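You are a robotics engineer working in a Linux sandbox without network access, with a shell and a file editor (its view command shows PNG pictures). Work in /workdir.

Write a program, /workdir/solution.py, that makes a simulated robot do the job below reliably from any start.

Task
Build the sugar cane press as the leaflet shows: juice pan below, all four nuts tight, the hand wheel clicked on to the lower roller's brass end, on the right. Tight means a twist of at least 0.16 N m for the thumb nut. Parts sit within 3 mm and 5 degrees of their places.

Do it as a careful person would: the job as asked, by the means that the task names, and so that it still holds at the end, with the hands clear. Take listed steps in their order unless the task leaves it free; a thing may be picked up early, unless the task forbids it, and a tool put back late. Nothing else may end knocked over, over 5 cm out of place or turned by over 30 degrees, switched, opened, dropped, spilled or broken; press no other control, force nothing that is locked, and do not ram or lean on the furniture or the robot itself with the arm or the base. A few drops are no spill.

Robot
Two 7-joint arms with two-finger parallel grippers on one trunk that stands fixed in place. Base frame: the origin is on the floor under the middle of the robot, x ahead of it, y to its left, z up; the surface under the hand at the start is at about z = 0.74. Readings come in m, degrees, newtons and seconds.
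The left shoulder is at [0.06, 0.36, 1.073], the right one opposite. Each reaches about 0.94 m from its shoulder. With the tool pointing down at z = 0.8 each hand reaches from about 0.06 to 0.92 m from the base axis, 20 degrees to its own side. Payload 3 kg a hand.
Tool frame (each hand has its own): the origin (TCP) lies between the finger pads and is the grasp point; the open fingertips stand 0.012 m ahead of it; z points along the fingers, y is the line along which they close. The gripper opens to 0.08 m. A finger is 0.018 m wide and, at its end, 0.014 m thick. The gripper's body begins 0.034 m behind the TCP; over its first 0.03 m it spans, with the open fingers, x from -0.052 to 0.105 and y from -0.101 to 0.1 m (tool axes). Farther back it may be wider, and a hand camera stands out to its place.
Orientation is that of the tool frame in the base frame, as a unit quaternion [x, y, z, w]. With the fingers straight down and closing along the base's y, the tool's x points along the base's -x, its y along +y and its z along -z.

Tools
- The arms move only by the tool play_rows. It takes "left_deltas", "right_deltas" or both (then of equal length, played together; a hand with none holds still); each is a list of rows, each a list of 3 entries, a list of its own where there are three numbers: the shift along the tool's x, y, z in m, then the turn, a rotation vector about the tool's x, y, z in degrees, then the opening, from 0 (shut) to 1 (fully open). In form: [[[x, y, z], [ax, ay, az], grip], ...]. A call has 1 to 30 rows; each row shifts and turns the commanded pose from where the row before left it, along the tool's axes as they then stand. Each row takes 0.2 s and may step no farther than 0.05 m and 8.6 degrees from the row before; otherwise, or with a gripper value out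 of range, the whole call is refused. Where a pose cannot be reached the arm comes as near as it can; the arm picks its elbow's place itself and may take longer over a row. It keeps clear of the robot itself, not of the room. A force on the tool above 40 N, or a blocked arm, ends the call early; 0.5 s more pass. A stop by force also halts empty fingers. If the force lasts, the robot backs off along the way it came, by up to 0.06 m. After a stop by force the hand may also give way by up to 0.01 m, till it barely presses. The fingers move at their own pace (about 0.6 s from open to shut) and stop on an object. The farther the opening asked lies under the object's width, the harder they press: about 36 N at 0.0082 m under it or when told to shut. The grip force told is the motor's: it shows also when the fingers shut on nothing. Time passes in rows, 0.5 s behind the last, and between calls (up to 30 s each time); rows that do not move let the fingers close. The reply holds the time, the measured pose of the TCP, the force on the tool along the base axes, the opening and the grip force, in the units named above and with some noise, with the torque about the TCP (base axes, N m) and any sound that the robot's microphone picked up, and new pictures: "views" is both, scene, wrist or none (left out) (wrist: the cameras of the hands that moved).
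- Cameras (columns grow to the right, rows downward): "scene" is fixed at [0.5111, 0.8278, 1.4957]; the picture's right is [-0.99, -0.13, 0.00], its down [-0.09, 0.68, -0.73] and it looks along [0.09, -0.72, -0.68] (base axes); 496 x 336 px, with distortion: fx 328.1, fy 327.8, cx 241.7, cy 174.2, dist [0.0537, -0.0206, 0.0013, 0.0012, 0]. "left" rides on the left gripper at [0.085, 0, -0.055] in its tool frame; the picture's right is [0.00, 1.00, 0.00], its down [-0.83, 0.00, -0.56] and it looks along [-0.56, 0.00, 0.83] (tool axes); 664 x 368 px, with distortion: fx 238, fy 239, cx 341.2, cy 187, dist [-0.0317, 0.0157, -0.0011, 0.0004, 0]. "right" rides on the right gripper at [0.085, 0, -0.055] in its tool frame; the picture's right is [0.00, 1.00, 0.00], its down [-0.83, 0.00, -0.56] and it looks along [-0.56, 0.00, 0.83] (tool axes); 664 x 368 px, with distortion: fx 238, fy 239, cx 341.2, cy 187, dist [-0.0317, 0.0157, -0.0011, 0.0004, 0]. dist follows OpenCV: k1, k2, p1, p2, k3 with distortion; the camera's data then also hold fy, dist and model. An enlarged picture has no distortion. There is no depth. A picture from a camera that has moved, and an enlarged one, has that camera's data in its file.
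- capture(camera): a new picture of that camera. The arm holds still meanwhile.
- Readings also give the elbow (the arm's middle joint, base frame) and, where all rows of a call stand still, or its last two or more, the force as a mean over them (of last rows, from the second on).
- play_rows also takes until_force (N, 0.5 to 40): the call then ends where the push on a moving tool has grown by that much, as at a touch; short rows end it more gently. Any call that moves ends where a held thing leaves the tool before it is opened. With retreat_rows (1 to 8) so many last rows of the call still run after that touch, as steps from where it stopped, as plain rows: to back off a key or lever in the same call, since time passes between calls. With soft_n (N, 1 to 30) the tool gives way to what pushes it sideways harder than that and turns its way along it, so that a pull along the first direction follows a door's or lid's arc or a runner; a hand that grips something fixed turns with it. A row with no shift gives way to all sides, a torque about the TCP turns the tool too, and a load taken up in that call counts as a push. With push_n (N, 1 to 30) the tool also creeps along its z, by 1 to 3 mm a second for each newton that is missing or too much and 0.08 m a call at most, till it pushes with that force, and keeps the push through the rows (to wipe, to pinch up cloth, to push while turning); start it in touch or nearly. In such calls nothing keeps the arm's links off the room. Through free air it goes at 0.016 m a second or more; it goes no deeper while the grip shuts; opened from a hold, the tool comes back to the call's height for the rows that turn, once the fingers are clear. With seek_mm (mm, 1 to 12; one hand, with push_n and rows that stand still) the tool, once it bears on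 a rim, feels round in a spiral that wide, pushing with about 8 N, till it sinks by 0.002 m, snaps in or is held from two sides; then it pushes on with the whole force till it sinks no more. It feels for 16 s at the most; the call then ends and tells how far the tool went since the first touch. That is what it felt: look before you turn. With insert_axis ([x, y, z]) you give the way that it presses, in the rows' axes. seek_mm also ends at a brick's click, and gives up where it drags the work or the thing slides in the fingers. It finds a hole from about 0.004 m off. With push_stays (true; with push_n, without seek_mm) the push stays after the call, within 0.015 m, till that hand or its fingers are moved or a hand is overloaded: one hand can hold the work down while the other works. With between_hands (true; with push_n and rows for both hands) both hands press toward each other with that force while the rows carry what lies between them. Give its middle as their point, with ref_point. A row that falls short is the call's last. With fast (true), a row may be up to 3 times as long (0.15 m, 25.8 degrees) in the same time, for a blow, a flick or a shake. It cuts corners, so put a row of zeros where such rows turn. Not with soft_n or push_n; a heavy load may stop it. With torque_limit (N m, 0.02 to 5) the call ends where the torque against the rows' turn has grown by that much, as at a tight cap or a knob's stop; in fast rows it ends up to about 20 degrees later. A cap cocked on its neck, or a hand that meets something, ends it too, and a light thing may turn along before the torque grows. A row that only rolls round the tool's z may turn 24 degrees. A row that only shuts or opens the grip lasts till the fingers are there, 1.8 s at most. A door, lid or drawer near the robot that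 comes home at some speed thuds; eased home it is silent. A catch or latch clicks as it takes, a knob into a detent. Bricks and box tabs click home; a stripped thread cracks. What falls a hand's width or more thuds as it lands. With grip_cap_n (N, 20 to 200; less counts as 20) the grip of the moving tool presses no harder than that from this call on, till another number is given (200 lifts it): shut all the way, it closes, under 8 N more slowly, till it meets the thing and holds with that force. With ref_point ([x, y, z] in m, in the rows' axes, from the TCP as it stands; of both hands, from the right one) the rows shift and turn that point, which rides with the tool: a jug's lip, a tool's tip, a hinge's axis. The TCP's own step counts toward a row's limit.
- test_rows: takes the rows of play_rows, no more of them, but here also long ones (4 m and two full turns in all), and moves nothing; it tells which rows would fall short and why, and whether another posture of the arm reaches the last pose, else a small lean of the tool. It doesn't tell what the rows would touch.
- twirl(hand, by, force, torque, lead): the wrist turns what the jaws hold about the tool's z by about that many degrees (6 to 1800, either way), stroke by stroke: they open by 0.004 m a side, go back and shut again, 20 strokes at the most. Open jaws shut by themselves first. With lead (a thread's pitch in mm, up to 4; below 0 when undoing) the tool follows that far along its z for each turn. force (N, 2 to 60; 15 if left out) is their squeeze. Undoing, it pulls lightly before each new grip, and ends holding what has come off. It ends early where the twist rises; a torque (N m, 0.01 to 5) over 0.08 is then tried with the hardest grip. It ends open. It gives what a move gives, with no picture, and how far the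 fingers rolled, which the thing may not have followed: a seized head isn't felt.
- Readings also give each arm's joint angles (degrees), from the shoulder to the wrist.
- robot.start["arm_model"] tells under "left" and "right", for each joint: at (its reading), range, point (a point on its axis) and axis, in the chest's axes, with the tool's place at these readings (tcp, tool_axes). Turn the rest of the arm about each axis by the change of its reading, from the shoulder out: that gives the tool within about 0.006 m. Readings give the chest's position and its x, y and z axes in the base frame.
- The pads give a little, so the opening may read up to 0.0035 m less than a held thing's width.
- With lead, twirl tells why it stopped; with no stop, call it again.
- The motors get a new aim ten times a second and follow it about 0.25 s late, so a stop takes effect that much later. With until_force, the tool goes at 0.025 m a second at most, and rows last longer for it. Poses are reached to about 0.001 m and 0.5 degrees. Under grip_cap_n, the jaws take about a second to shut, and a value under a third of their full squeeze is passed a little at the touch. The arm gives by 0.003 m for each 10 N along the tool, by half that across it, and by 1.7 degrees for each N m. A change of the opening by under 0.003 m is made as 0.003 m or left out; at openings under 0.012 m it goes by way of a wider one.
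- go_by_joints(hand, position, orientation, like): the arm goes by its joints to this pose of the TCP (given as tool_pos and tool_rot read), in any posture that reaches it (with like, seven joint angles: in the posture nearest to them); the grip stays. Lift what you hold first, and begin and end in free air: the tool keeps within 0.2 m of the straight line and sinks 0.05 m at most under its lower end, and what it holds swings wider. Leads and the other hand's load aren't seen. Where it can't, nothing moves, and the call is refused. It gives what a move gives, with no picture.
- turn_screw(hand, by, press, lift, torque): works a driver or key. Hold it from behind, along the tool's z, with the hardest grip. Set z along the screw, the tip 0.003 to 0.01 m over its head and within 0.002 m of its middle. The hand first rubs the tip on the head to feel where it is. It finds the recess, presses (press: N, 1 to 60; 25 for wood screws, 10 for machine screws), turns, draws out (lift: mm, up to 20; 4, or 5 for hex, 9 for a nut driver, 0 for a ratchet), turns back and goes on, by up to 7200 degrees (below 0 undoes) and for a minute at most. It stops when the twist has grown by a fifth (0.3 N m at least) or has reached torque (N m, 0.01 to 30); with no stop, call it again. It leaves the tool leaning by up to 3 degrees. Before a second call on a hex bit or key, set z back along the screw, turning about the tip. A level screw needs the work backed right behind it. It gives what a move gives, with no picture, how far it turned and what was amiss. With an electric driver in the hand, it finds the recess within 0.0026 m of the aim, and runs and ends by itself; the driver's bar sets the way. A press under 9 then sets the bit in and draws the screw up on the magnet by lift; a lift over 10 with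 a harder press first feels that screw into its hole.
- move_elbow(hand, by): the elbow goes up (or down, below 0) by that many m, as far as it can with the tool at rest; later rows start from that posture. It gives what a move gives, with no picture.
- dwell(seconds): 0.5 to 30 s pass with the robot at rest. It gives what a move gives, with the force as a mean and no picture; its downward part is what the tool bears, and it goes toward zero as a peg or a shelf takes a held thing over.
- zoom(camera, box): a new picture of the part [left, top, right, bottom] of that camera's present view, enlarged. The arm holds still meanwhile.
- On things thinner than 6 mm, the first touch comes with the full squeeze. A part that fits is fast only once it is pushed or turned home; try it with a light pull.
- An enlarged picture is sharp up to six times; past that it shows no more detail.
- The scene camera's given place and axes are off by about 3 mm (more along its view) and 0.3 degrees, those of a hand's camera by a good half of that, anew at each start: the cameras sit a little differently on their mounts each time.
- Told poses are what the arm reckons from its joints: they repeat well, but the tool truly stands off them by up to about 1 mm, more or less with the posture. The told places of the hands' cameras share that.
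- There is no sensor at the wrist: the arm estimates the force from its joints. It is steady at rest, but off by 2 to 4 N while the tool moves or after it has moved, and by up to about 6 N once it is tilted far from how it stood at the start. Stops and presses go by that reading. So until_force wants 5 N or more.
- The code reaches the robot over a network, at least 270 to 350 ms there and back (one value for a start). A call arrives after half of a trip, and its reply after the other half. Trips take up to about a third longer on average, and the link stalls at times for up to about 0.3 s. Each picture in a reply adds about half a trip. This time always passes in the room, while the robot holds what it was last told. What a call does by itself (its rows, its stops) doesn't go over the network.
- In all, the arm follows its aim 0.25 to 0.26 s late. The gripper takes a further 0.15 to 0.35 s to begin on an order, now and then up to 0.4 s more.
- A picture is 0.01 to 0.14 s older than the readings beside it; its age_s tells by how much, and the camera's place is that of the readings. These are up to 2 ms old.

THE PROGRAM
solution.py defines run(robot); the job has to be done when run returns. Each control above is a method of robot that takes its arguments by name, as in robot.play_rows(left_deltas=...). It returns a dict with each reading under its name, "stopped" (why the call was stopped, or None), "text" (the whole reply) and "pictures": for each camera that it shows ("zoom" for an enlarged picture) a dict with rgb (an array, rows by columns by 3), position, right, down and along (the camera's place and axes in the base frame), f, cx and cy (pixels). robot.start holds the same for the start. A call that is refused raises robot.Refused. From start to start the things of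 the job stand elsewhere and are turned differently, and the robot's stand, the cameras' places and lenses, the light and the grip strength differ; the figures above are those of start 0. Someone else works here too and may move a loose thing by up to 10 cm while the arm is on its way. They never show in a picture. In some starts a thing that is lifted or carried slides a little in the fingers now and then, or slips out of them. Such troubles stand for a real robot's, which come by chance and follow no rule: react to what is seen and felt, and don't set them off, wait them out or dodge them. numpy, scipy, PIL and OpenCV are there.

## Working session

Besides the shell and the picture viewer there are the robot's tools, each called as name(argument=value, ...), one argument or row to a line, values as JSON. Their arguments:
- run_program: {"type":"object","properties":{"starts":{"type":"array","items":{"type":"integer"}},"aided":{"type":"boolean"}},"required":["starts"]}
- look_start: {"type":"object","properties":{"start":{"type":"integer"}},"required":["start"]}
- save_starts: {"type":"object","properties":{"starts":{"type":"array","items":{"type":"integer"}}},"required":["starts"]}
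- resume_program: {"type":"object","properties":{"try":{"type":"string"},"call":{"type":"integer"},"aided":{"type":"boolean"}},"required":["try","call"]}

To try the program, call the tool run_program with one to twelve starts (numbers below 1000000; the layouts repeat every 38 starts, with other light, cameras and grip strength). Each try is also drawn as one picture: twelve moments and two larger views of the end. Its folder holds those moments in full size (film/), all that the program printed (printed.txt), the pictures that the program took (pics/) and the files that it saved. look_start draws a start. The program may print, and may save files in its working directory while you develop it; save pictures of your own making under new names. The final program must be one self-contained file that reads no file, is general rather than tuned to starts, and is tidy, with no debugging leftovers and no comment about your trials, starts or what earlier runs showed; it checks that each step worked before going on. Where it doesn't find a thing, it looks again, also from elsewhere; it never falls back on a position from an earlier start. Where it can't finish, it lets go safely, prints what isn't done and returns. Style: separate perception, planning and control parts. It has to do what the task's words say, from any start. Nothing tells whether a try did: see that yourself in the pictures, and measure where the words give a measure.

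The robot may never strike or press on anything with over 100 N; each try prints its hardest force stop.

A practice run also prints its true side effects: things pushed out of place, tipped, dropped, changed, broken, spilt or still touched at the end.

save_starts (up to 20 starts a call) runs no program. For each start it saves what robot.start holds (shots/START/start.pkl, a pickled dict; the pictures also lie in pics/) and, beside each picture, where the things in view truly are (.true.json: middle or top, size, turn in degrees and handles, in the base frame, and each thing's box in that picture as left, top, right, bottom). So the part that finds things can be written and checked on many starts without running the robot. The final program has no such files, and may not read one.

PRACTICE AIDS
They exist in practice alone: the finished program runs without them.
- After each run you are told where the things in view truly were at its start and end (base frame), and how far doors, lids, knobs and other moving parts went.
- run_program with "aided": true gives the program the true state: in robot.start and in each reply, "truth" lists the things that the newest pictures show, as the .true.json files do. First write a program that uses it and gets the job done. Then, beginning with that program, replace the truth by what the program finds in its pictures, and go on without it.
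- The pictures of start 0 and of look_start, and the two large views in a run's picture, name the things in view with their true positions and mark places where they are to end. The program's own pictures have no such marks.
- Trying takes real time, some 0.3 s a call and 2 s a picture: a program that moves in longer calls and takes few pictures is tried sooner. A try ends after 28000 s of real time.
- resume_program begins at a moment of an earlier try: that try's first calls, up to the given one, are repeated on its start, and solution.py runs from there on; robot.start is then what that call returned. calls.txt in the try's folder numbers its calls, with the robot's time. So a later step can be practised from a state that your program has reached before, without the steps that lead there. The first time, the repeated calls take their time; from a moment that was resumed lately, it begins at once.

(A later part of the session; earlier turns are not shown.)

```bash
cd /workdir; wc -l src/*.py dev/hooks.py; cat src/a_geometry.py src/b_parts.py
```

```text
   98 src/a_geometry.py
  212 src/b_parts.py
  449 src/c_perception.py
  654 src/d_planning.py
  131 src/e_control.py
  338 src/f_job.py
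   91 dev/hooks.py
 1973 total
"""Builds the sugar cane press in the order of its leaflet.

Parts of this file: geometry, perception, planning, control and the job itself.
Lengths are in metres and angles in degrees; a pose is a 4 x 4 matrix.
"""
import functools
import itertools
from dataclasses import dataclass, replace

import cv2
import numpy as np
from scipy.optimize import least_squares
from scipy.spatial import cKDTree
from scipy.spatial.transform import Rotation

# ============================================================================
# Geometry
# ============================================================================

X, Y, Z = np.eye(3)


def shift(x=0.0, y=0.0, z=0.0):
    pose = np.eye(4)
    pose[:3, 3] = x, y, z
    return pose


def turn(axis, degrees=1.0):
    pose = np.eye(4)
    pose[:3, :3] = cv2.Rodrigues(np.radians(degrees) * np.asarray(axis, float))[0]
    return pose


def placed(pose, position):
    """The same orientation at another position."""
    pose = pose.copy()
    pose[:3, 3] = position
    return pose


def moved(pose, step):
    """The same orientation after a step in the base frame."""
    return placed(pose, pose[:3, 3] + step)


def inverse(pose):
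    result = np.eye(4)
    result[:3, :3] = pose[:3, :3].T
    result[:3, 3] = -pose[:3, :3].T @ pose[:3, 3]
    return result


def carry(pose, points):
    return np.asarray(points, float) @ pose[:3, :3].T + pose[:3, 3]


def rotation_vector(matrix):
    return Rotation.from_matrix(matrix[:3, :3]).as_rotvec(degrees=True)


def angle_between(a, b):
    return np.degrees(np.arctan2(np.linalg.norm(np.cross(a, b)), np.dot(a, b)))


def distance(a, b):
    return np.linalg.norm(a[:3, 3] - b[:3, 3])


def swing(a, b):
    """The angle between two orientations."""
    return np.degrees(np.arccos(np.clip((np.sum(a[:3, :3] * b[:3, :3]) - 1) / 2, -1, 1)))


def blend(a, b, part):
    """The pose that lies that part of the way from a to b."""
    return placed(a @ turn(rotation_vector(inverse(a) @ b), part), a[:3, 3] + (b[:3, 3] - a[:3, 3]) * part)


def bearing_of(vector):
    return np.degrees(np.arctan2(vector[1], vector[0]))


def wrap(degrees):
    return (degrees + 180.0) % 360.0 - 180.0


def box(x, y, z):
    """Corners of a box, given its two limits on each axis."""
    return np.array(list(itertools.product(x, y, z)), float)


def lathe(axis, profile, centre=(0, 0, 0), sides=32):
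    """Corners of a convex round solid; profile lists (place on the axis, radius)."""
    u, v = np.roll(axis, 1), np.roll(axis, 2)
    angles = np.linspace(0, 2 * np.pi, sides, endpoint=False)
    circle = np.outer(np.cos(angles), u) + np.outer(np.sin(angles), v)
    return np.vstack([centre + axis * at + radius * circle for at, radius in profile])


# ============================================================================
# The press and its parts
#
# Axes of the frame and of every seated part: x away from the robot, y to the
# left along the rollers, z up. The frame's origin lies on the table.
# ============================================================================

TABLE = 0.74
PLATE_TOP = 0.012
PEDESTAL_TOP = 0.070
STUD_TOP = 0.187
STUD_X, STUD_Y, STUD_RADIUS = 0.030, 0.062, 0.004
BOTTOM_HEIGHT, SPACER_HEIGHT, CLAMP_HEIGHT = 0.022, 0.050, 0.032
LOWER_AXIS = PEDESTAL_TOP + BOTTOM_HEIGHT
UPPER_AXIS = LOWER_AXIS + SPACER_HEIGHT
CLAMP_TOP = UPPER_AXIS + CLAMP_HEIGHT
NUT_HEIGHT, NUT_RADIUS = 0.017, 0.0136
NUT_PITCH = 1.25   # millimetres
ROLLER_RADIUS, SHOULDER, BRASS_END = 0.022, 0.082, 0.102
RIM, RIM_TUBE, HUB_RADIUS, HUB_FACE, CAP_FACE = 0.053, 0.0065, 0.0123, 0.014, 0.0157
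PAN_X, PAN_Y, PAN_HEIGHT = 0.075, 0.049, 0.030
LEAFLET_WIDTH, LEAFLET_DEPTH, LEAFLET_HEIGHT = 0.42, 0.155, 0.265
SIDES = (-1, 1)


@dataclass(eq=False)
class Kind:
    """A sort of part: what a camera sees of it, and the room that it takes."""
    name: str
    count: int
    shade: str          # the colour by which it is searched for
    solids: list        # (corners of a convex piece, its colour)
    balls: np.ndarray   # rows of x, y, z, radius that cover its surface
    rests: list         # poses in which it can lie on the table, the usual one first
    size: float         # its narrow side as seen from above

    @property
    def corners(self):
        return np.vstack([corners for corners, _ in self.solids])


@dataclass(eq=False)
class Thing:
    kind: Kind
    pose: np.ndarray
    sureness: float = 1.0
    seated: bool = False
    doubtful: bool = False   # it may have toppled, and wants a close look

    @property
    def position(self):
        return self.pose[:3, 3]

    def balls(self):
        return carry_balls(self.pose, self.kind.balls)


def carry_balls(pose, balls):
    return np.column_stack([carry(pose, balls[:, :3]), balls[:, 3]])


def rod(start, end, radius, gap=0.004):
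    count = int(np.linalg.norm(np.subtract(end, start)) / gap) + 2
    return np.column_stack([np.linspace(start, end, count), np.full(count, radius)])


def shell(x, y, z, gap=0.005):
    """Balls of no size over the faces of a box."""
    ticks = [np.linspace(low, high, int(abs(high - low) / gap) + 2) for low, high in (x, y, z)]
    grid = np.array(list(itertools.product(*ticks)))
    outer = np.isin(grid[:, 0], x) | np.isin(grid[:, 1], y) | np.isin(grid[:, 2], z)
    return np.column_stack([grid[outer], np.zeros(outer.sum())])


def resting(solids, *turns):
    """The poses in which a shape, turned in these ways, just touches the table."""
    corners = np.vstack([corners for corners, _ in solids])
    return [moved(pose, -Z * carry(pose, corners)[:, 2].min()) for pose in turns]


UPRIGHT, UPSIDE_DOWN, ON_SIDE, ON_END = np.eye(4), turn(X, 180), turn(X, 90), turn(Y, 90)


def stud_tip(x, y):
    profile = [(STUD_TOP - 0.013, 0.0041), (STUD_TOP - 0.001, 0.0041), (STUD_TOP, 0.0033)]
    return lathe(Z, profile, (x, y, 0), 16)


def make_frame():
    plate = (-0.088, 0.088), (-0.085, 0.085), (0, PLATE_TOP)
    solids, balls = [(box(*plate), "green")], [shell(*plate, gap=0.012)]
    for side in SIDES:
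        pedestal = (-0.045, 0.045), (side * 0.052, side * 0.072), (PLATE_TOP, PEDESTAL_TOP)
        lug = (-0.012, 0.012), (side * 0.085, side * 0.107), (0, 0.005)
        solids += [(box(*pedestal), "green"), (box(*lug), "green")]
        balls += [shell(*pedestal), shell(*lug)]
        for end in SIDES:
            x, y = end * STUD_X, side * STUD_Y
            solids.append((stud_tip(x, y), "grey"))
            balls.append(rod((x, y, PEDESTAL_TOP), (x, y, STUD_TOP - 0.003), STUD_RADIUS))
    return Kind("frame", 1, "green", solids, np.vstack(balls), [UPRIGHT], 0.17)


def make_bearing(name, height, shade, notched_below, notched_above):
    top, across = height / 2, (-0.01, 0.01)
    waist = (-top + 0.007 * notched_below, top - 0.007 * notched_above)
    solids = [(box((end * 0.009, end * 0.042), across, (-top, top)), shade) for end in SIDES]
    solids.append((box((-0.009, 0.009), across, waist), shade))
    solids += [(lathe(Z, [(face * top, 0.00475)], (end * STUD_X, 0, 0), 24), "hole") for end in SIDES for face in SIDES]
    turns = [UPRIGHT, ON_SIDE, ON_END] + [UPSIDE_DOWN] * (notched_below != notched_above)
    return Kind(name, 2, shade, solids, shell((-0.042, 0.042), across, (-top, top)), resting(solids, *turns), 0.02)


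def make_roller(name, driven):
    """Polished flanks mirror the table, so the grey part is slimmer than the roller."""
    right = SHOULDER if driven else 0.076
    solids = [(lathe(Y, [(-0.0495, 0.0185), (0.0495, 0.0185)], sides=16), "grey"),
              (lathe(Y, [(-right, 0.0065), (0.076, 0.0065)], sides=16), "grey")]
    balls = [rod((0, -0.072, 0), (0, 0.072, 0), 0.008)]
    for angle in range(0, 360, 20):
        balls.append(carry_balls(turn(Y, angle), rod((0, -0.05, ROLLER_RADIUS), (0, 0.05, ROLLER_RADIUS), 0, 0.007)))
    if driven:
        profile = [(-SHOULDER, 0.0055), (0.002 - BRASS_END, 0.0055), (-BRASS_END, 0.004)]
        solids.append((lathe(Y, profile, sides=16), "brass"))
        balls.append(rod((0, -0.076, 0), (0, 0.005 - BRASS_END, 0), 0.007))
    rests = [shift(z=0.030), shift(z=ROLLER_RADIUS)]
    return Kind(name, 1, "grey", solids, np.vstack(balls), rests, 0.037)


def make_nut():
    top = NUT_HEIGHT / 2
    solids = [(lathe(Z, [(0.006 - top, NUT_RADIUS), (top - 0.001, NUT_RADIUS), (top, 0.0128)]), "brass"),
              (lathe(Z, [(-top, 0.009), (0.006 - top, 0.009)], sides=16), "brass"),
              *((lathe(Z, [(face * top, 0.00425)], sides=24), "hole") for face in SIDES)]
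    rim = lathe(Z, [(-0.003, 0.014), (top, 0.014), (top, 0.007), (-top, 0.009)], sides=16)
    rests = resting(solids, UPRIGHT, UPSIDE_DOWN, ON_END, turn(Y, 53))
    return Kind("thumb nut", 4, "brass", solids, np.column_stack([rim, np.zeros(len(rim))]), rests, 0.027)


def make_wheel():
    section = lathe(X, [(0, RIM_TUBE)], (0, 0, RIM), 12)
    solids = [(np.vstack([carry(turn(Y, angle), section), carry(turn(Y, angle + 12), section)]), "red")
              for angle in range(0, 360, 12)]
    spoke = lathe(Z, [(HUB_RADIUS, 0.004), (RIM, 0.004)], sides=8)
    solids += [(carry(turn(Y, angle), spoke), "red") for angle in range(0, 360, 60)]
    solids.append((lathe(Y, [(-0.011, HUB_RADIUS), (HUB_FACE, HUB_RADIUS)], sides=24), "red"))
    solids.append((lathe(Y, [(-0.011, 0.008), (-CAP_FACE, 0.008)], sides=24), "brass"))
    rim, web = lathe(Y, [(0, RIM)], sides=72), lathe(Y, [(0, 0.025), (0, 0.038)], sides=24)
    balls = np.vstack([np.column_stack([rim, np.full(len(rim), RIM_TUBE)]),
                       np.column_stack([web, np.full(len(web), 0.004)]),
                       rod((0, -0.004, 0), (0, 0.002, 0), 0.0135)])
    return Kind("hand wheel", 1, "red", solids, balls, [shift(z=0.0645), *resting(solids, turn(X, -90), ON_SIDE)], 0.013)


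def make_pan():
    top = PAN_HEIGHT / 2
    mouth = np.vstack([lathe(Z, [(top, 0.01)], (end * (PAN_X - 0.01), side * (PAN_Y - 0.01), 0), 16)
                       for end in SIDES for side in SIDES])
    balls = shell((-PAN_X, PAN_X), (-PAN_Y, PAN_Y), (-top, top))
    rim = (np.abs(balls[:, 0]) == PAN_X) | (np.abs(balls[:, 1]) == PAN_Y)
    return Kind("juice pan", 1, "grey", [(mouth, "grey")], balls[rim | (balls[:, 2] == -top)], [shift(z=top)], 0.098)


def make_leaflet():
    half = LEAFLET_WIDTH / 2
    corners = np.array([(x, y, z) for x, z in ((0, 0), (LEAFLET_DEPTH, LEAFLET_HEIGHT)) for y in (-half, half)])
    lines = [rod((0, y, 0), (LEAFLET_DEPTH, y, LEAFLET_HEIGHT), 0.004, 0.015) for y in np.linspace(-half, half, 29)]
    stand = [rod((0.19, y, 0), (0.19, y, 0.2), 0.01, 0.02) for y in (-half, half)]
    return Kind("leaflet", 1, "grey", [(corners, "grey")], np.vstack(lines + stand), [UPRIGHT], 0.2)


FRAME = make_frame()
LEAFLET = make_leaflet()
PAN = make_pan()
BOTTOM = make_bearing("bottom bearing", BOTTOM_HEIGHT, "white", False, True)
SPACER = make_bearing("spacer bearing", SPACER_HEIGHT, "blue", True, True)
CLAMP = make_bearing("clamp bearing", CLAMP_HEIGHT, "black", True, False)
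DRIVE_ROLLER = make_roller("drive roller", True)
PLAIN_ROLLER = make_roller("plain roller", False)
NUT = make_nut()
WHEEL = make_wheel()
BEARINGS = (BOTTOM, SPACER, CLAMP)
ROLLERS = (DRIVE_ROLLER, PLAIN_ROLLER)
LOOSE_KINDS = (PAN, WHEEL, *ROLLERS, *BEARINGS, NUT)

# What a part stands in at the start, in the part's own axes.
STANDS = {WHEEL: shell((-0.05, 0.05), (-0.035, 0.035), (-0.065, -0.031), gap=0.008),
          **dict.fromkeys(ROLLERS, shell((-0.028, 0.028), (-0.06, 0.06), (-0.030, -0.017), gap=0.008))}

# The hand, in tool axes: the camera's mount, and boxes and rods round what can touch.
CAMERA = shift(0.085, 0, -0.055) @ turn(Y, -34.29) @ turn(Z, 90)
FLANGE = 0.207
HAND_BOXES = [
    ((-0.021, 0.021), (-0.103, 0.103), (-0.060, -0.034)),
    ((-0.029, 0.029), (-0.103, 0.103), (-0.150, -0.060)),
    ((-0.047, 0.047), (-0.047, 0.047), (-0.150, -0.100)),
    ((0.0, 0.092), (-0.030, 0.030), (-0.150, -0.108)),
    ((-0.053, -0.025), (-0.045, 0.045), (-0.086, -0.044)),
]
HAND_RODS = [
    ((0.093, -0.002, -0.067), (0.093, 0.002, -0.067), 0.019),
    ((0.084, 0, -0.073), (0.030, 0, -0.094), 0.0065),
    ((0, 0, -0.160), (0, 0, -0.240), 0.052),
]


def finger_boxes(opening):
    steps = (0.0095, 0.0145, (-0.010, 0.012)), (0.011, 0.021, (-0.017, -0.010)), (0.012, 0.027, (-0.034, -0.017))
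    return [((-wide, wide), tuple(sorted((side * opening / 2, side * (opening / 2 + thick)))), along)
            for side in SIDES for wide, thick, along in steps]
```

```bash
cd /workdir; cat src/d_planning.py
```

```text
# ============================================================================
# Planning
# ============================================================================

TRAVEL_MARGIN = 0.010   # room kept round the hand on its way
WORK_MARGIN = 0.003     # room kept round it where it takes or seats a part
WRIST_BEND = 14         # a straighter wrist than this swings about
GOOD_ENOUGH = 1.5       # the cost of a transfer that leaves nothing to wish for
HOVER = 0.075           # height from which a part is looked at and taken


def pointing(heading, tilt=0.0):
    """The tool pointing down. At heading 180 its camera is on the far side, and a tilt leans it back."""
    return turn(Z, heading) @ turn(Y, tilt + 180)


def lean_and_heading(pose):
    """Splits an orientation into a lean from straight down (a rotation vector) and a heading."""
    axis = np.cross(-Z, pose[:3, 2])
    lean = axis / (np.linalg.norm(axis) + 1e-12) * angle_between(-Z, pose[:3, 2])
    return lean, bearing_of(-(turn(lean, -1) @ pose)[:3, 0])


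def glide(start, end, stride=0.04, sweep=8.0):
    """Poses along the straight line from start to end, two to a stride; start is left out."""
    (first_lean, first_heading), (last_lean, last_heading) = lean_and_heading(start), lean_and_heading(end)
    spin = wrap(last_heading - first_heading)
    count = 2 * int(1 + max(distance(start, end) / stride, np.hypot(spin, np.linalg.norm(last_lean - first_lean)) / sweep))
    return [placed(turn(first_lean + (last_lean - first_lean) * part) @ pointing(first_heading + spin * part),
                   start[:3, 3] + (end[:3, 3] - start[:3, 3]) * part) for part in np.arange(1, count + 1) / count]


# ---- The arms ------------------------------------------------------------------

@dataclass
class Posture:
    joints: np.ndarray
    tool: np.ndarray
    points: np.ndarray   # a point on each joint's axis
    axes: np.ndarray


class Arm:
    """The joint model of one arm, kept clear of its limits and of a straight elbow."""

    def __init__(self, model, chest):
        self.home = np.array(model["at"])
        self.low, self.high = (np.array(model["range"]) + (8, -8)).T
        self.low[3] = 42
        self.points = carry(chest, model["point"])
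        self.axes = np.array(model["axis"]) @ chest[:3, :3].T
        self.tool = shift(*model["tcp"])
        self.tool[:3, :3] = Rotation.from_matrix(np.array(model["tool_axes"]).T).as_matrix()
        self.tool = chest @ self.tool
        self.shoulder = self.points[0]

    def posture(self, joints):
        rotation, offset, points, axes = np.eye(3), np.zeros(3), [], []
        for point, axis, angle in zip(self.points, self.axes, np.radians(joints - self.home)):
            points.append(rotation @ point + offset)
            axes.append(rotation @ axis)
            rotation = rotation @ cv2.Rodrigues(axis * angle)[0]
            offset = points[-1] - rotation @ point
        tool = shift(*offset)
        tool[:3, :3] = rotation
        return Posture(joints, tool @ self.tool, np.array(points), np.array(axes))

    def reach(self, pose, joints, rounds=8):
        """The posture near these joints that puts the tool at the pose, or None."""
        for _ in range(rounds):
            posture = self.posture(joints)
            miss = np.concatenate([pose[:3, 3] - posture.tool[:3, 3],
                                   0.3 * cv2.Rodrigues(pose[:3, :3] @ posture.tool[:3, :3].T)[0][:, 0]])
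            if np.linalg.norm(miss) < 0.0006:
                return posture if np.all((joints > self.low) & (joints < self.high)) else None
            effect = np.vstack([np.cross(posture.axes, posture.tool[:3, 3] - posture.points).T, 0.3 * posture.axes.T])
            step = np.degrees(effect.T @ np.linalg.solve(effect @ effect.T + 2e-5 * np.eye(6), miss))
            joints = joints + step * min(1.0, 15 / np.abs(step).max())
            joints[3] = max(joints[3], self.low[3] - 5)
        return None

    def may_reach(self, pose):
        """A quick test of whether the wrist would lie within the arm's length."""
        return np.linalg.norm(carry(pose, (0, 0, -FLANGE)) - self.shoulder) < 0.81

    def reach_afresh(self, pose):
        """The same from an easy posture turned toward the pose; for a leaning tool, also with the forearm rolled."""
        found, toward = [], bearing_of(pose[:3, 3] - self.shoulder)
        for swivel, roll, bend in ((0, 0, 65), (20, -100, 40), (-20, 100, 40)):
            joints = np.array([(toward - swivel) * self.axes[0, 2], 20, swivel * self.axes[0, 2], 105, roll * self.axes[0, 2], bend, -45])
            easy = self.posture(joints)
            across = (inverse(easy.tool) @ pose)[:2, :2]
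            spin = np.degrees(np.arctan2(across[1, 0] - across[0, 1], across[0, 0] + across[1, 1]))
            joints[6] = np.clip(joints[6] + spin * np.sign(easy.axes[6] @ easy.tool[:3, 2]), self.low[6], self.high[6])
            found += filter(None, [self.reach(pose, joints, rounds=25)])
            if angle_between(-Z, pose[:3, 2]) < 28 or (found and found[-1].joints[5] > 20):
                break
        return min(found, key=self.strain, default=None)

    def strain(self, posture):
        """Grows as the posture nears a joint's limit or the wrist lies straight."""
        slack = np.minimum(posture.joints - self.low, self.high - posture.joints)
        return float(np.sum(np.clip(1 - slack / 25, 0, 1)) + np.clip(1 - posture.joints[5] / 25, 0, 1.5))


# ---- What is in the way --------------------------------------------------------

def box_gap(balls, limits):
    """The least distance from the balls to any of the boxes."""
    limits = np.asarray(limits)
    outside = np.maximum(np.maximum(limits[..., 0] - balls[:, None, :3], balls[:, None, :3] - limits[..., 1]), 0)
    return (np.sqrt((outside ** 2).sum(axis=2)).min(axis=1) - balls[:, 3]).min(initial=1.0)


def rod_gap(balls, start, end, radius):
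    line, offsets = np.subtract(end, start), balls[:, :3] - start
    along = np.clip(offsets @ line / (line @ line), 0, 1)
    return (np.linalg.norm(offsets - along[:, None] * line, axis=1) - balls[:, 3]).min(initial=1.0) - radius


@functools.lru_cache(maxsize=64)
def hand_shape(opening):
    """The boxes round the hand, and the corners of those round its body and round its fingers."""
    fingers = finger_boxes(opening)
    body, tips = (np.vstack([box(*limits) for limits in boxes]) for boxes in (HAND_BOXES, fingers))
    camera = np.vstack([box(*((at - radius, at + radius) for at in end)) for *ends, radius in HAND_RODS[:1] for end in ends])
    return np.array(HAND_BOXES + fingers), np.vstack([body, camera]), tips


@dataclass
class Load:
    """A part in the fingers."""
    kind: Kind
    pose: np.ndarray   # in tool axes
    width: float       # of what the fingers close on


class Room:
    """Measures the gaps between a hand and the things, the table and the wall."""

    def __init__(self, balls, wall):
        self.balls, self.wall = balls, wall
        self.tree = cKDTree(balls[:, :3])

    def near(self, pose, centre, radius):
        """The balls round a point, in the axes of the pose."""
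        return carry_balls(inverse(pose), self.balls[self.tree.query_ball_point(carry(pose, centre), radius)])

    def hand_gap(self, tool, opening):
        """The least gap round the hand; gaps over 0.03 are not told apart."""
        boxes, body, tips = hand_shape(opening)
        balls = self.near(tool, (0, 0, -0.11), 0.20)
        balls = balls[(balls[:, 2] < 0.045) & (np.abs(balls[:, 0] - 0.03) < 0.115) & (np.abs(balls[:, 1]) < 0.135)]
        body, tips = carry(tool, body), carry(tool, tips)
        gap = min(0.03, body[:, 2].min() - TABLE, (tips[:, 2].min() - TABLE) * 2.5, self.wall - body[:, 0].max())
        return min(gap, box_gap(balls, boxes), *(rod_gap(balls, *limits) for limits in HAND_RODS)) if len(balls) else gap

    def wrist_gap(self, posture):
        elbow, wrist, flange = posture.points[3], posture.points[4], carry(posture.tool, (0, 0, -FLANGE))
        motor = 0.045 * posture.axes[5]
        rods = (wrist, flange, 0.056), (wrist - motor, wrist + motor, 0.056), (wrist, elbow, 0.075)
        balls = self.near(np.eye(4), wrist, 0.3)
        return min(*(rod_gap(balls, *limits) for limits in rods), wrist[2] - 0.08 - TABLE, self.wall - wrist[0] - 0.07)

    def part_gap(self, kind, pose):
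        """The gap round the box that encloses a part; the table is left out."""
        centres, radii = kind.balls[:, :3], kind.balls[:, 3:]
        limits = np.column_stack([(centres - radii).min(axis=0), (centres + radii).max(axis=0)])
        return box_gap(self.near(pose, (0, 0, 0), np.abs(limits).max() * 1.5 + 0.03), [limits])

    def load_gap(self, tool, load):
        pose = tool @ load.pose
        balls = carry_balls(pose, load.kind.balls)
        return min(self.part_gap(load.kind, pose), (balls[:, 2] - balls[:, 3]).min() - TABLE)


def follow(arm, room, joints, poses, opening, margin, load, least_bend):
    """The last posture of a way through the poses, or None where one is blocked or out of reach."""
    for pose in poses[::-1]:
        if room.hand_gap(pose, opening) < margin or (load and room.load_gap(pose, load) < margin):
            return None
    posture = None
    for pose in poses:
        posture = arm.reach(pose, joints)
        if (posture is None or np.abs(posture.joints - joints).max() > 20 or posture.joints[5] < least_bend
                or room.wrist_gap(posture) < margin):
            return None
        joints = posture.joints
    return posture


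def routes(arm, room, joints, start, end, opening, load=None):
    """Free ways from start to end, the low and direct ones first, each as (poses, last posture).

    A way may rise first, may bow toward the shoulder and may stand the tool upright in its middle.
    """
    margin = min(TRAVEL_MARGIN, *(0.7 * room.hand_gap(pose, opening) for pose in (start, end)),
                 *(0.7 * room.load_gap(pose, load) for pose in (start, end) if load))
    goal = arm.reach_afresh(end)
    if goal is None:
        return
    (first_lean, first_heading), (last_lean, last_heading) = lean_and_heading(start), lean_and_heading(end)
    spin = wrap(last_heading - first_heading)
    if abs(joints[6] + spin * np.sign(goal.axes[6, 2]) - goal.joints[6]) > 180:
        spin -= 360 * np.sign(spin)
    least_bend = min(WRIST_BEND, joints[5] - 3, goal.joints[5] - 3)
    rises = [0.0] + list(np.arange(max(start[2, 3], end[2, 3]), TABLE + 0.42, 0.035))
    for height, bow, kept in itertools.product(rises, (0, 0.07, 0.16), (1, 0.5, 0)):
        first, last = (moved(pose, Z * max(height - pose[2, 3], 0)) for pose in (start, end))
        corners = [start, first, last, end]
        for part in (2 / 3, 1 / 3):
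            place = first[:3, 3] + (last - first)[:3, 3] * part
            inward = (arm.shoulder - place) * (1, 1, 0)
            lean = turn(first_lean + (last_lean - first_lean) * part, kept)
            corners.insert(2, placed(lean @ pointing(first_heading + spin * part), place + inward / np.linalg.norm(inward) * bow))
        legs = [glide(a, b) for a, b in zip(corners, corners[1:])]
        rise, sink = (leg + leg[-1:] * 2 if distance(a, b) else [] for leg, a, b in ((legs[0], start, first), (legs[4], last, end)))
        poses = rise + legs[1] + legs[2] + legs[3] + [last] * 2 * bool(sink) + sink[:-2]
        posture = follow(arm, room, joints, poses, opening, margin, load, least_bend)
        if posture is not None:
            yield poses, posture


def ways_home(arm, room, posture, opening, load):
    """Free ways from a posture to the open air before the shoulder, with no spin of the tool."""
    home = placed(pointing(lean_and_heading(posture.tool)[1]), arm.shoulder + (0.42, 0, 0.02))
    return routes(arm, room, posture.joints, posture.tool, home, opening, load)


HEADINGS = (180, 150, -150, 120, -120, 90, -90, 45, -45, 0)


def viewpoints(point, span, tilts=(24, 10, 38, 0), headings=HEADINGS, above=10):
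    """Tool poses from which the camera sees a point from that far, so many degrees above the picture's middle."""
    for tilt, heading in itertools.product(tilts, headings):
        tool = pointing(heading, tilt)
        camera = tool @ CAMERA @ turn(X, above)
        yield placed(tool, point - span * camera[:3, 2] - camera[:3, 3])


# ---- Ways to hold a part, and its places in the press --------------------------

@dataclass
class Grip:
    pose: np.ndarray     # of the tool, in the part's axes
    width: float         # of what the fingers close on
    awkwardness: float
    seats: bool = True   # whether it is good for seating, or only for moving the part about


@dataclass
class Handling:
    grips: list
    symmetries: list     # turns of the part that change nothing
    seats: list          # its places, in the frame's axes
    entry: np.ndarray    # from a seat to where the part is lined up with it
    lays: list           # poses in which it is set down to be taken again
    halfway: list = ()   # the same for a part that is being turned over
    touches: list = ()   # points over which a fingertip can drag it
    short: float = 0.0   # how far before its seat the hand may let go

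    def __post_init__(self):
        self.grips.sort(key=lambda grip: grip.awkwardness)


def both_ways(*sizes):
    return sorted({sign * size for size in sizes for sign in SIDES}, key=abs)


def bearing_handling(kind, level, depth, short):
    """Fingers on the long faces. Where the studs keep the hand out, the bearing slides the last bit down them.

    No grip lies on the middle of the notch, where a pad can wedge. A toppled bearing is stood on its end first.
    """
    height = np.ptp(kind.corners[:, 2])
    grips = [Grip(shift(along, 0, height / 2 - depth) @ pointing(180, tilt), 0.020,
                  abs(tilt) / 60 + abs(along) * 12 + 0.4 * (tilt < 0), seats=tilt > -15)   # the camera has to see the holes
             for along in both_ways(0.007, 0.020, 0.034) for tilt in both_ways(0, 12, 25, 40, 55)]
    grips += [Grip(turn(X, roll) @ shift(-0.034 * np.sign(tilt), 0, up) @ pointing(180, tilt), width, 1 + abs(tilt - 45) / 60, False)
              for roll, up, width in ((90, 0.0075, height), (-90, 0.0075, height), (180, height / 2 - depth, 0.020))
              for tilt in (45, 30, -28)]
    return Handling(grips, [UPRIGHT, turn(Z, 180)], [shift(0, side * STUD_Y, level + height / 2) for side in SIDES],
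                    entry=Z * (STUD_TOP - level + 0.018), lays=kind.rests[:1],
                    halfway=resting(kind.solids, ON_END, turn(Y, -90)),
                    touches=[X * along for along in both_ways(0.019, 0.033)], short=short)


def roller_handling(kind, level, ends):
    grips = [Grip(shift(0, -side * along, height) @ pointing(side * 90, tilt), 2 * ROLLER_RADIUS,
                  abs(tilt) / 30 + along * 40 + height * 100)
             for along in (0.003, 0.02) for height in (0.002, 0.007) for side in SIDES for tilt in both_ways(0, 18)]
< truncated lines 294-384 >
...    things = [thing for thing in self.things if thing.seated]
        for thing in sorted(self.loose() + finds, key=lambda thing: -thing.sureness):
            wanted = sum(other.kind is thing.kind for other in things) < thing.kind.count
            if wanted and not any(distance(thing.pose, other.pose) < 0.45 * (thing.kind.size + other.kind.size)
                                  for other in things if not other.seated):
                things.append(thing)
        self.things = things

    def note_stands(self):
        for thing in self.loose():
            if thing.kind in STANDS and abs(thing.position[2] - TABLE - thing.kind.rests[0][2, 3]) < 0.002:
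                self.stands[thing.kind] = shift(*thing.position) @ turn(Z, bearing_of(thing.pose[:3, 1]) - 90)

    def is_bare(self, point):
        return np.linalg.norm((self.ground - point)[:, :2], axis=1).min(initial=1.0) < 2 * GROUND_STEP

    def free_spots(self, kind, near, *without):
        """Points of bare table, well clear of all else; those near a place and within both arms' reach come first."""
        radius = np.linalg.norm(kind.balls[:, :3], axis=1).max()
        around = cKDTree(self.ground).query_ball_point(self.ground, radius, return_length=True)
        points = self.ground[around > 0.9 * np.pi * (radius / GROUND_STEP) ** 2]
        others = np.vstack([self.room(*without).balls[:, :2], near[:2]])
        clearance = cKDTree(others).query(points[:, :2])[0] - radius
        farthest = np.hypot(points[:, 0] - 0.06, np.abs(points[:, 1]) + 0.36)
        merit = (np.minimum(clearance, 0.07) - 0.05 * np.linalg.norm(points - near, axis=1)
                 - 0.2 * np.clip(farthest - 0.74, 0, 0.2))
        merit[(clearance < 0.012) | (np.linalg.norm(points - self.frame[:3, 3], axis=1) < 0.15 + radius)] = -np.inf
        for _ in range(10):
            if merit.max(initial=-np.inf) == -np.inf:
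                return
            point = points[np.argmax(merit)]
            merit[np.linalg.norm(points - point, axis=1) < 0.06] = -np.inf
            yield point


@dataclass
class Stance:
    """A hand on a part, with a measure of how awkward that is."""
    side: str
    cost: float
    part: np.ndarray
    tool: np.ndarray
    short: float     # how far before that pose the hand has to stop
    outer: Posture   # the arm's posture before it goes in


@dataclass
class Transfer:
    """A part is taken and brought to its seat or to another place."""
    thing: Thing
    grip: Grip
    take: Stance
    put: Stance
    cost: float
    to_seat: bool = False

    @property
    def load(self):
        return Load(self.thing.kind, inverse(self.grip.pose), self.grip.width)


@dataclass
class Drag:
    """A fingertip presses on a part and slides it over the table."""
    thing: Thing
    press: Stance
    opening: float
    step: np.ndarray


def way_in(room, tool, opening, entry, most_short):
    """How far before its pose the hand must stop on its way in (or None), and the least gap till there."""
    length = np.linalg.norm(entry)
    near = np.arange(0, most_short + 0.001, 0.004)
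    gap, short = 1.0, None
    for left in np.concatenate([np.linspace(near[-1], length, 5)[1:], near[::-1]]):
        here = room.hand_gap(moved(tool, entry * left / length), opening)
        if here < WORK_MARGIN:
            break
        gap, short = min(gap, here), left if left <= near[-1] else None
    return short, gap


def by_cost(options):
    return sorted(options, key=lambda option: option.cost)


class Planner:
    """Chooses the hand, the grip and, where a part can't go straight to its seat, a detour."""

    def __init__(self, arms, scene):
        self.arms, self.scene = arms, scene
        self.failed = []   # stances that went wrong

    # ---- Where a hand can be ----

    def stances(self, room, part, tool, opening, entry, most_short=0.0):
        """The hands that can come in along the entry to a tool pose."""
        lean = angle_between(-Z, tool[:3, 2])
        arms = {side: arm for side, arm in self.arms.items() if lean < 80 and arm.may_reach(tool)}
        short, gap = way_in(room, tool, opening, entry, most_short) if arms else (None, 0.0)
        for side, arm in arms.items() if short is not None else ():
            failures = sum(other.side == side and distance(other.tool, tool) < 0.01 and swing(other.tool, tool) < 10
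                           for other in self.failed)
            inner = failures < 2 and arm.reach_afresh(moved(tool, entry * short / np.linalg.norm(entry)))
            outer = inner and arm.reach(moved(tool, entry), inner.joints, rounds=15)
            if outer and min(room.wrist_gap(inner), room.wrist_gap(outer)) > 0.006:
                cost = max(arm.strain(inner), arm.strain(outer)) + lean / 60 + 0.005 / gap + short * 20 + 2 * failures
                yield Stance(side, cost + 2 * abs(tool[2, 1]), part, tool, short, outer)

    def table_stances(self, room, kind, parts, grip):
        tools = [part @ grip.pose for part in parts]
        slant = 0.6 if kind in (*ROLLERS, WHEEL) else 0.1   # the others would be tipped by jaws that close at a slant
        return by_cost(stance for part, tool in zip(parts, tools) if abs(tool[2, 1]) < slant
                       for stance in self.stances(room, part, tool, grip.width + JAW_ROOM, way_up(kind, tool)))

    def takes(self, room, thing, grip):
        parts = [thing.pose @ symmetry for symmetry in HANDLING[thing.kind].symmetries]
        return self.table_stances(room, thing.kind, parts, grip)

    def seat_stances(self, room, kind, seat, grip):
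        handling = HANDLING[kind]
        parts = [self.scene.frame @ seat @ symmetry for symmetry in handling.symmetries if grip.seats]
        return by_cost(stance for part in parts for stance in self.stances(
            room, part, part @ grip.pose, grip.width + RELEASE_ROOM, handling.entry, handling.short))

    def can_take(self, room, thing):
        return any(self.takes(room, thing, grip) for grip in HANDLING[thing.kind].grips)

    # ---- Transfers ----

    def can_carry(self, room, transfer):
        """Whether the hand gets to the part, and with it to the other end, directly or by way of the open air."""
        arm, start, end = self.arms[transfer.take.side], transfer.take.outer, transfer.put.outer
        width, load = transfer.grip.width, transfer.load
        return any(ways_home(arm, room, start, width, load)) and (
            any(routes(arm, room, start.joints, start.tool, end.tool, width, load)) or any(ways_home(arm, room, end, width, load)))

    def best_transfer(self, thing, puts_for, busy_side=None, to_beat=np.inf):
        """The easiest way to take a part and bring it to one of the stances that a grip allows, or None."""
        room, best = self.scene.room(thing), None
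        for grip in HANDLING[thing.kind].grips:
            if 2 * grip.awkwardness + GOOD_ENOUGH > to_beat:
                break
            takes = self.takes(room, thing, grip)
            options = [Transfer(thing, grip, take, put, grip.awkwardness + take.cost + put.cost + 0.3 * (take.side != busy_side)
                                + abs(take.outer.joints[6] - put.outer.joints[6]) / 300)
                       for put in (puts_for(room, grip) if takes else ()) for take in takes if take.side == put.side]
            for option in by_cost(options)[:3]:
                if option.cost < to_beat and self.can_carry(room, option):
                    best, to_beat = option, option.cost
        return best

    def seating(self, things, seat, busy_side=None):
        """A transfer that takes one of the parts straight to the seat, or None."""
        best = None
        for thing in things:
            best = self.best_transfer(thing, lambda room, grip: self.seat_stances(room, thing.kind, seat, grip),
                                      busy_side, best.cost if best else np.inf) or best
        return best and replace(best, to_seat=True)

    def places(self, kind, lays, near, *without):
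        """Groups of poses in which a part can be set down; for the wheel, its holder comes first."""
        holder = self.scene.stands.get(kind) if kind is WHEEL else None
        if holder is not None and np.linalg.norm(holder[:3, 3] - near) > 0.01:
            yield [holder, holder @ turn(Z, 180)]
        for point in self.scene.free_spots(kind, near, *without) if lays else ():
            yield [shift(*point) @ turn(Z, heading) @ lay for lay in lays for heading in range(0, 360, 30)]

    def relays(self, thing, lays):
        """Transfers that take a part to free places."""
        if self.can_take(self.scene.room(thing), thing):
            transfers = (self.best_transfer(thing, lambda room, grip: self.table_stances(room, thing.kind, parts, grip))
                         for parts in self.places(thing.kind, lays, thing.position, thing))
            yield from itertools.islice(filter(None, transfers), 4)

    def set_downs(self, side, load, near):
        """Stances in which a hand can get rid of what it holds."""
        handling, room = HANDLING[load.kind], self.scene.room()
        grip = Grip(inverse(load.pose), load.width, 0)
        for lays in (handling.lays, handling.halfway, load.kind.rests[1:]):
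            for parts in self.places(load.kind, lays, near):
                yield from [stance for stance in self.table_stances(room, load.kind, parts, grip) if stance.side == side][:2]

    # ---- Drags ----

    def presses(self, room, thing):
        """Ways to put the shut fingers, or one of the open ones, on top of a part: (stance, opening)."""
        top, found = carry(thing.pose, thing.kind.corners)[:, 2].max(), []
        for touch, heading, tilt, finger in itertools.product(
                HANDLING[thing.kind].touches, range(0, 360, 15), (0, 15, -15, 30, -30, 45), (0, -1, 1)):
            tool, opening = pointing(heading, tilt), 0.078 * abs(finger)
            tip = tool[:3, :3] @ (-0.009 * np.sign(tilt), finger * (opening / 2 + 0.007), 0.012)
            tool = placed(tool, carry(thing.pose, touch) * (1, 1, 0) + Z * top - tip)
            if room.hand_gap(tool, opening) > WORK_MARGIN:
                found += [(stance, opening) for stance in self.stances(room, thing.pose, tool, opening, Z * HOVER)]
        return sorted(found, key=lambda press: press[0].cost + 5 * press[1])

    def drags(self, thing):
        """Drags to where the part can be taken, the short ones first. A tall part is dragged only lengthwise."""
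        kind, room = thing.kind, self.scene.room(thing)
        presses = self.presses(room, thing)
        margin, height = min(room.part_gap(kind, thing.pose), WORK_MARGIN), 2 * (thing.position[2] - TABLE)
        ways = [(turn(Z, bearing_of(thing.pose[:3, 0]) + angle)[:3, 0], presses) for angle in range(0, 360, 15)
                if height * abs(np.sin(np.radians(angle))) < 0.0225]
        for length in np.arange(0.01, 0.2, 0.01):
            ways = [(way, [(press, opening) for press, opening in presses
                           if room.hand_gap(moved(press.tool, way * length), opening) > WORK_MARGIN])
                    for way, presses in ways if presses and room.part_gap(kind, moved(thing.pose, way * length)) >= margin]
            for way, presses in ways:
                spare = moved(thing.pose, way * (length - 0.005))   # the part may lag behind the finger
                if presses and self.scene.is_bare(spare[:3, 3]) and self.can_take(room, Thing(kind, spare)):
                    yield from itertools.islice((Drag(thing, press, opening, way * length) for press, opening in presses
                                                 if self.can_drag(room, press, opening, way * length)), 1)

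    def can_drag(self, room, press, opening, step):
        arm, end = self.arms[press.side], moved(press.tool, step)
        poses = glide(press.outer.tool, press.tool) + glide(press.tool, end) + glide(end, moved(end, Z * HOVER))
        return (follow(arm, room, press.outer.joints, poses, opening, WORK_MARGIN, None, 5) is not None
                and any(ways_home(arm, room, press.outer, opening, None)))

    # ---- Detours ----

    @staticmethod
    def after(move, test):
        """What a test gives with the part where the move would leave it."""
        thing, pose = move.thing, move.thing.pose
        thing.pose = moved(pose, move.step) if isinstance(move, Drag) else settled(thing.kind, move.put.part)
        outcome = test()
        thing.pose = pose
        return outcome

    def blockers(self, kind, seat):
        """The loose parts that stand in the way of taking or seating a part of this kind, fewest first."""
        loose, groups = self.scene.loose(), []
        bare = self.scene.room(*loose)
        rooms = {other: Room(other.balls(), bare.wall) for other in loose}
        for thing, grip in itertools.product(self.scene.loose(kind), HANDLING[kind].grips):
            puts = self.seat_stances(bare, kind, seat, grip)[:4]
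            for take, put in itertools.product(self.takes(bare, thing, grip)[:4], puts or [None]):
                tools = [take.tool, moved(take.tool, Z * HOVER / 2)] + ([moved(put.tool, Z * put.short)] if put else [])
                group = [other for other in loose if other is not thing and (
                    min(rooms[other].hand_gap(tool, grip.width + JAW_ROOM) for tool in tools) < WORK_MARGIN
                    or rooms[other].part_gap(kind, self.scene.frame @ seat) < 0.001)]
                direct = put and put.side == take.side
                groups.append((not direct, len(group) + (WHEEL in [other.kind for other in group]), take.cost, group))
        return list(dict.fromkeys(thing for *_, group in sorted(groups, key=lambda entry: entry[:3]) for thing in group))

    def next_move(self, kind, seat, busy_side=None):
        """The transfer to the seat; failing that, the plainest move that makes one possible; or None."""
        things, handling = self.scene.loose(kind), HANDLING[kind]

        def seats():
            return self.seating(things, seat, busy_side)

        def nears(thing):
            return seats() or any(self.after(move, seats) for move in self.relays(thing, handling.lays))

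        def moves():
            yield seats()
            for thing in things:
                yield from (move for move in self.relays(thing, handling.lays) if self.after(move, seats))
            for thing in things:
                yield from (move for move in itertools.islice(self.drags(thing), 8) if self.after(move, lambda: nears(thing)))
                yield from (move for move in self.relays(thing, handling.halfway) if self.after(move, lambda: nears(thing)))
            clearings = [move for other in self.blockers(kind, seat)[:3]
                         for move in itertools.islice(self.relays(other, HANDLING[other.kind].lays), 2)]
            yield from (move for move in clearings if self.after(move, seats))
            yield from clearings

        return next(filter(None, moves()), None)
```

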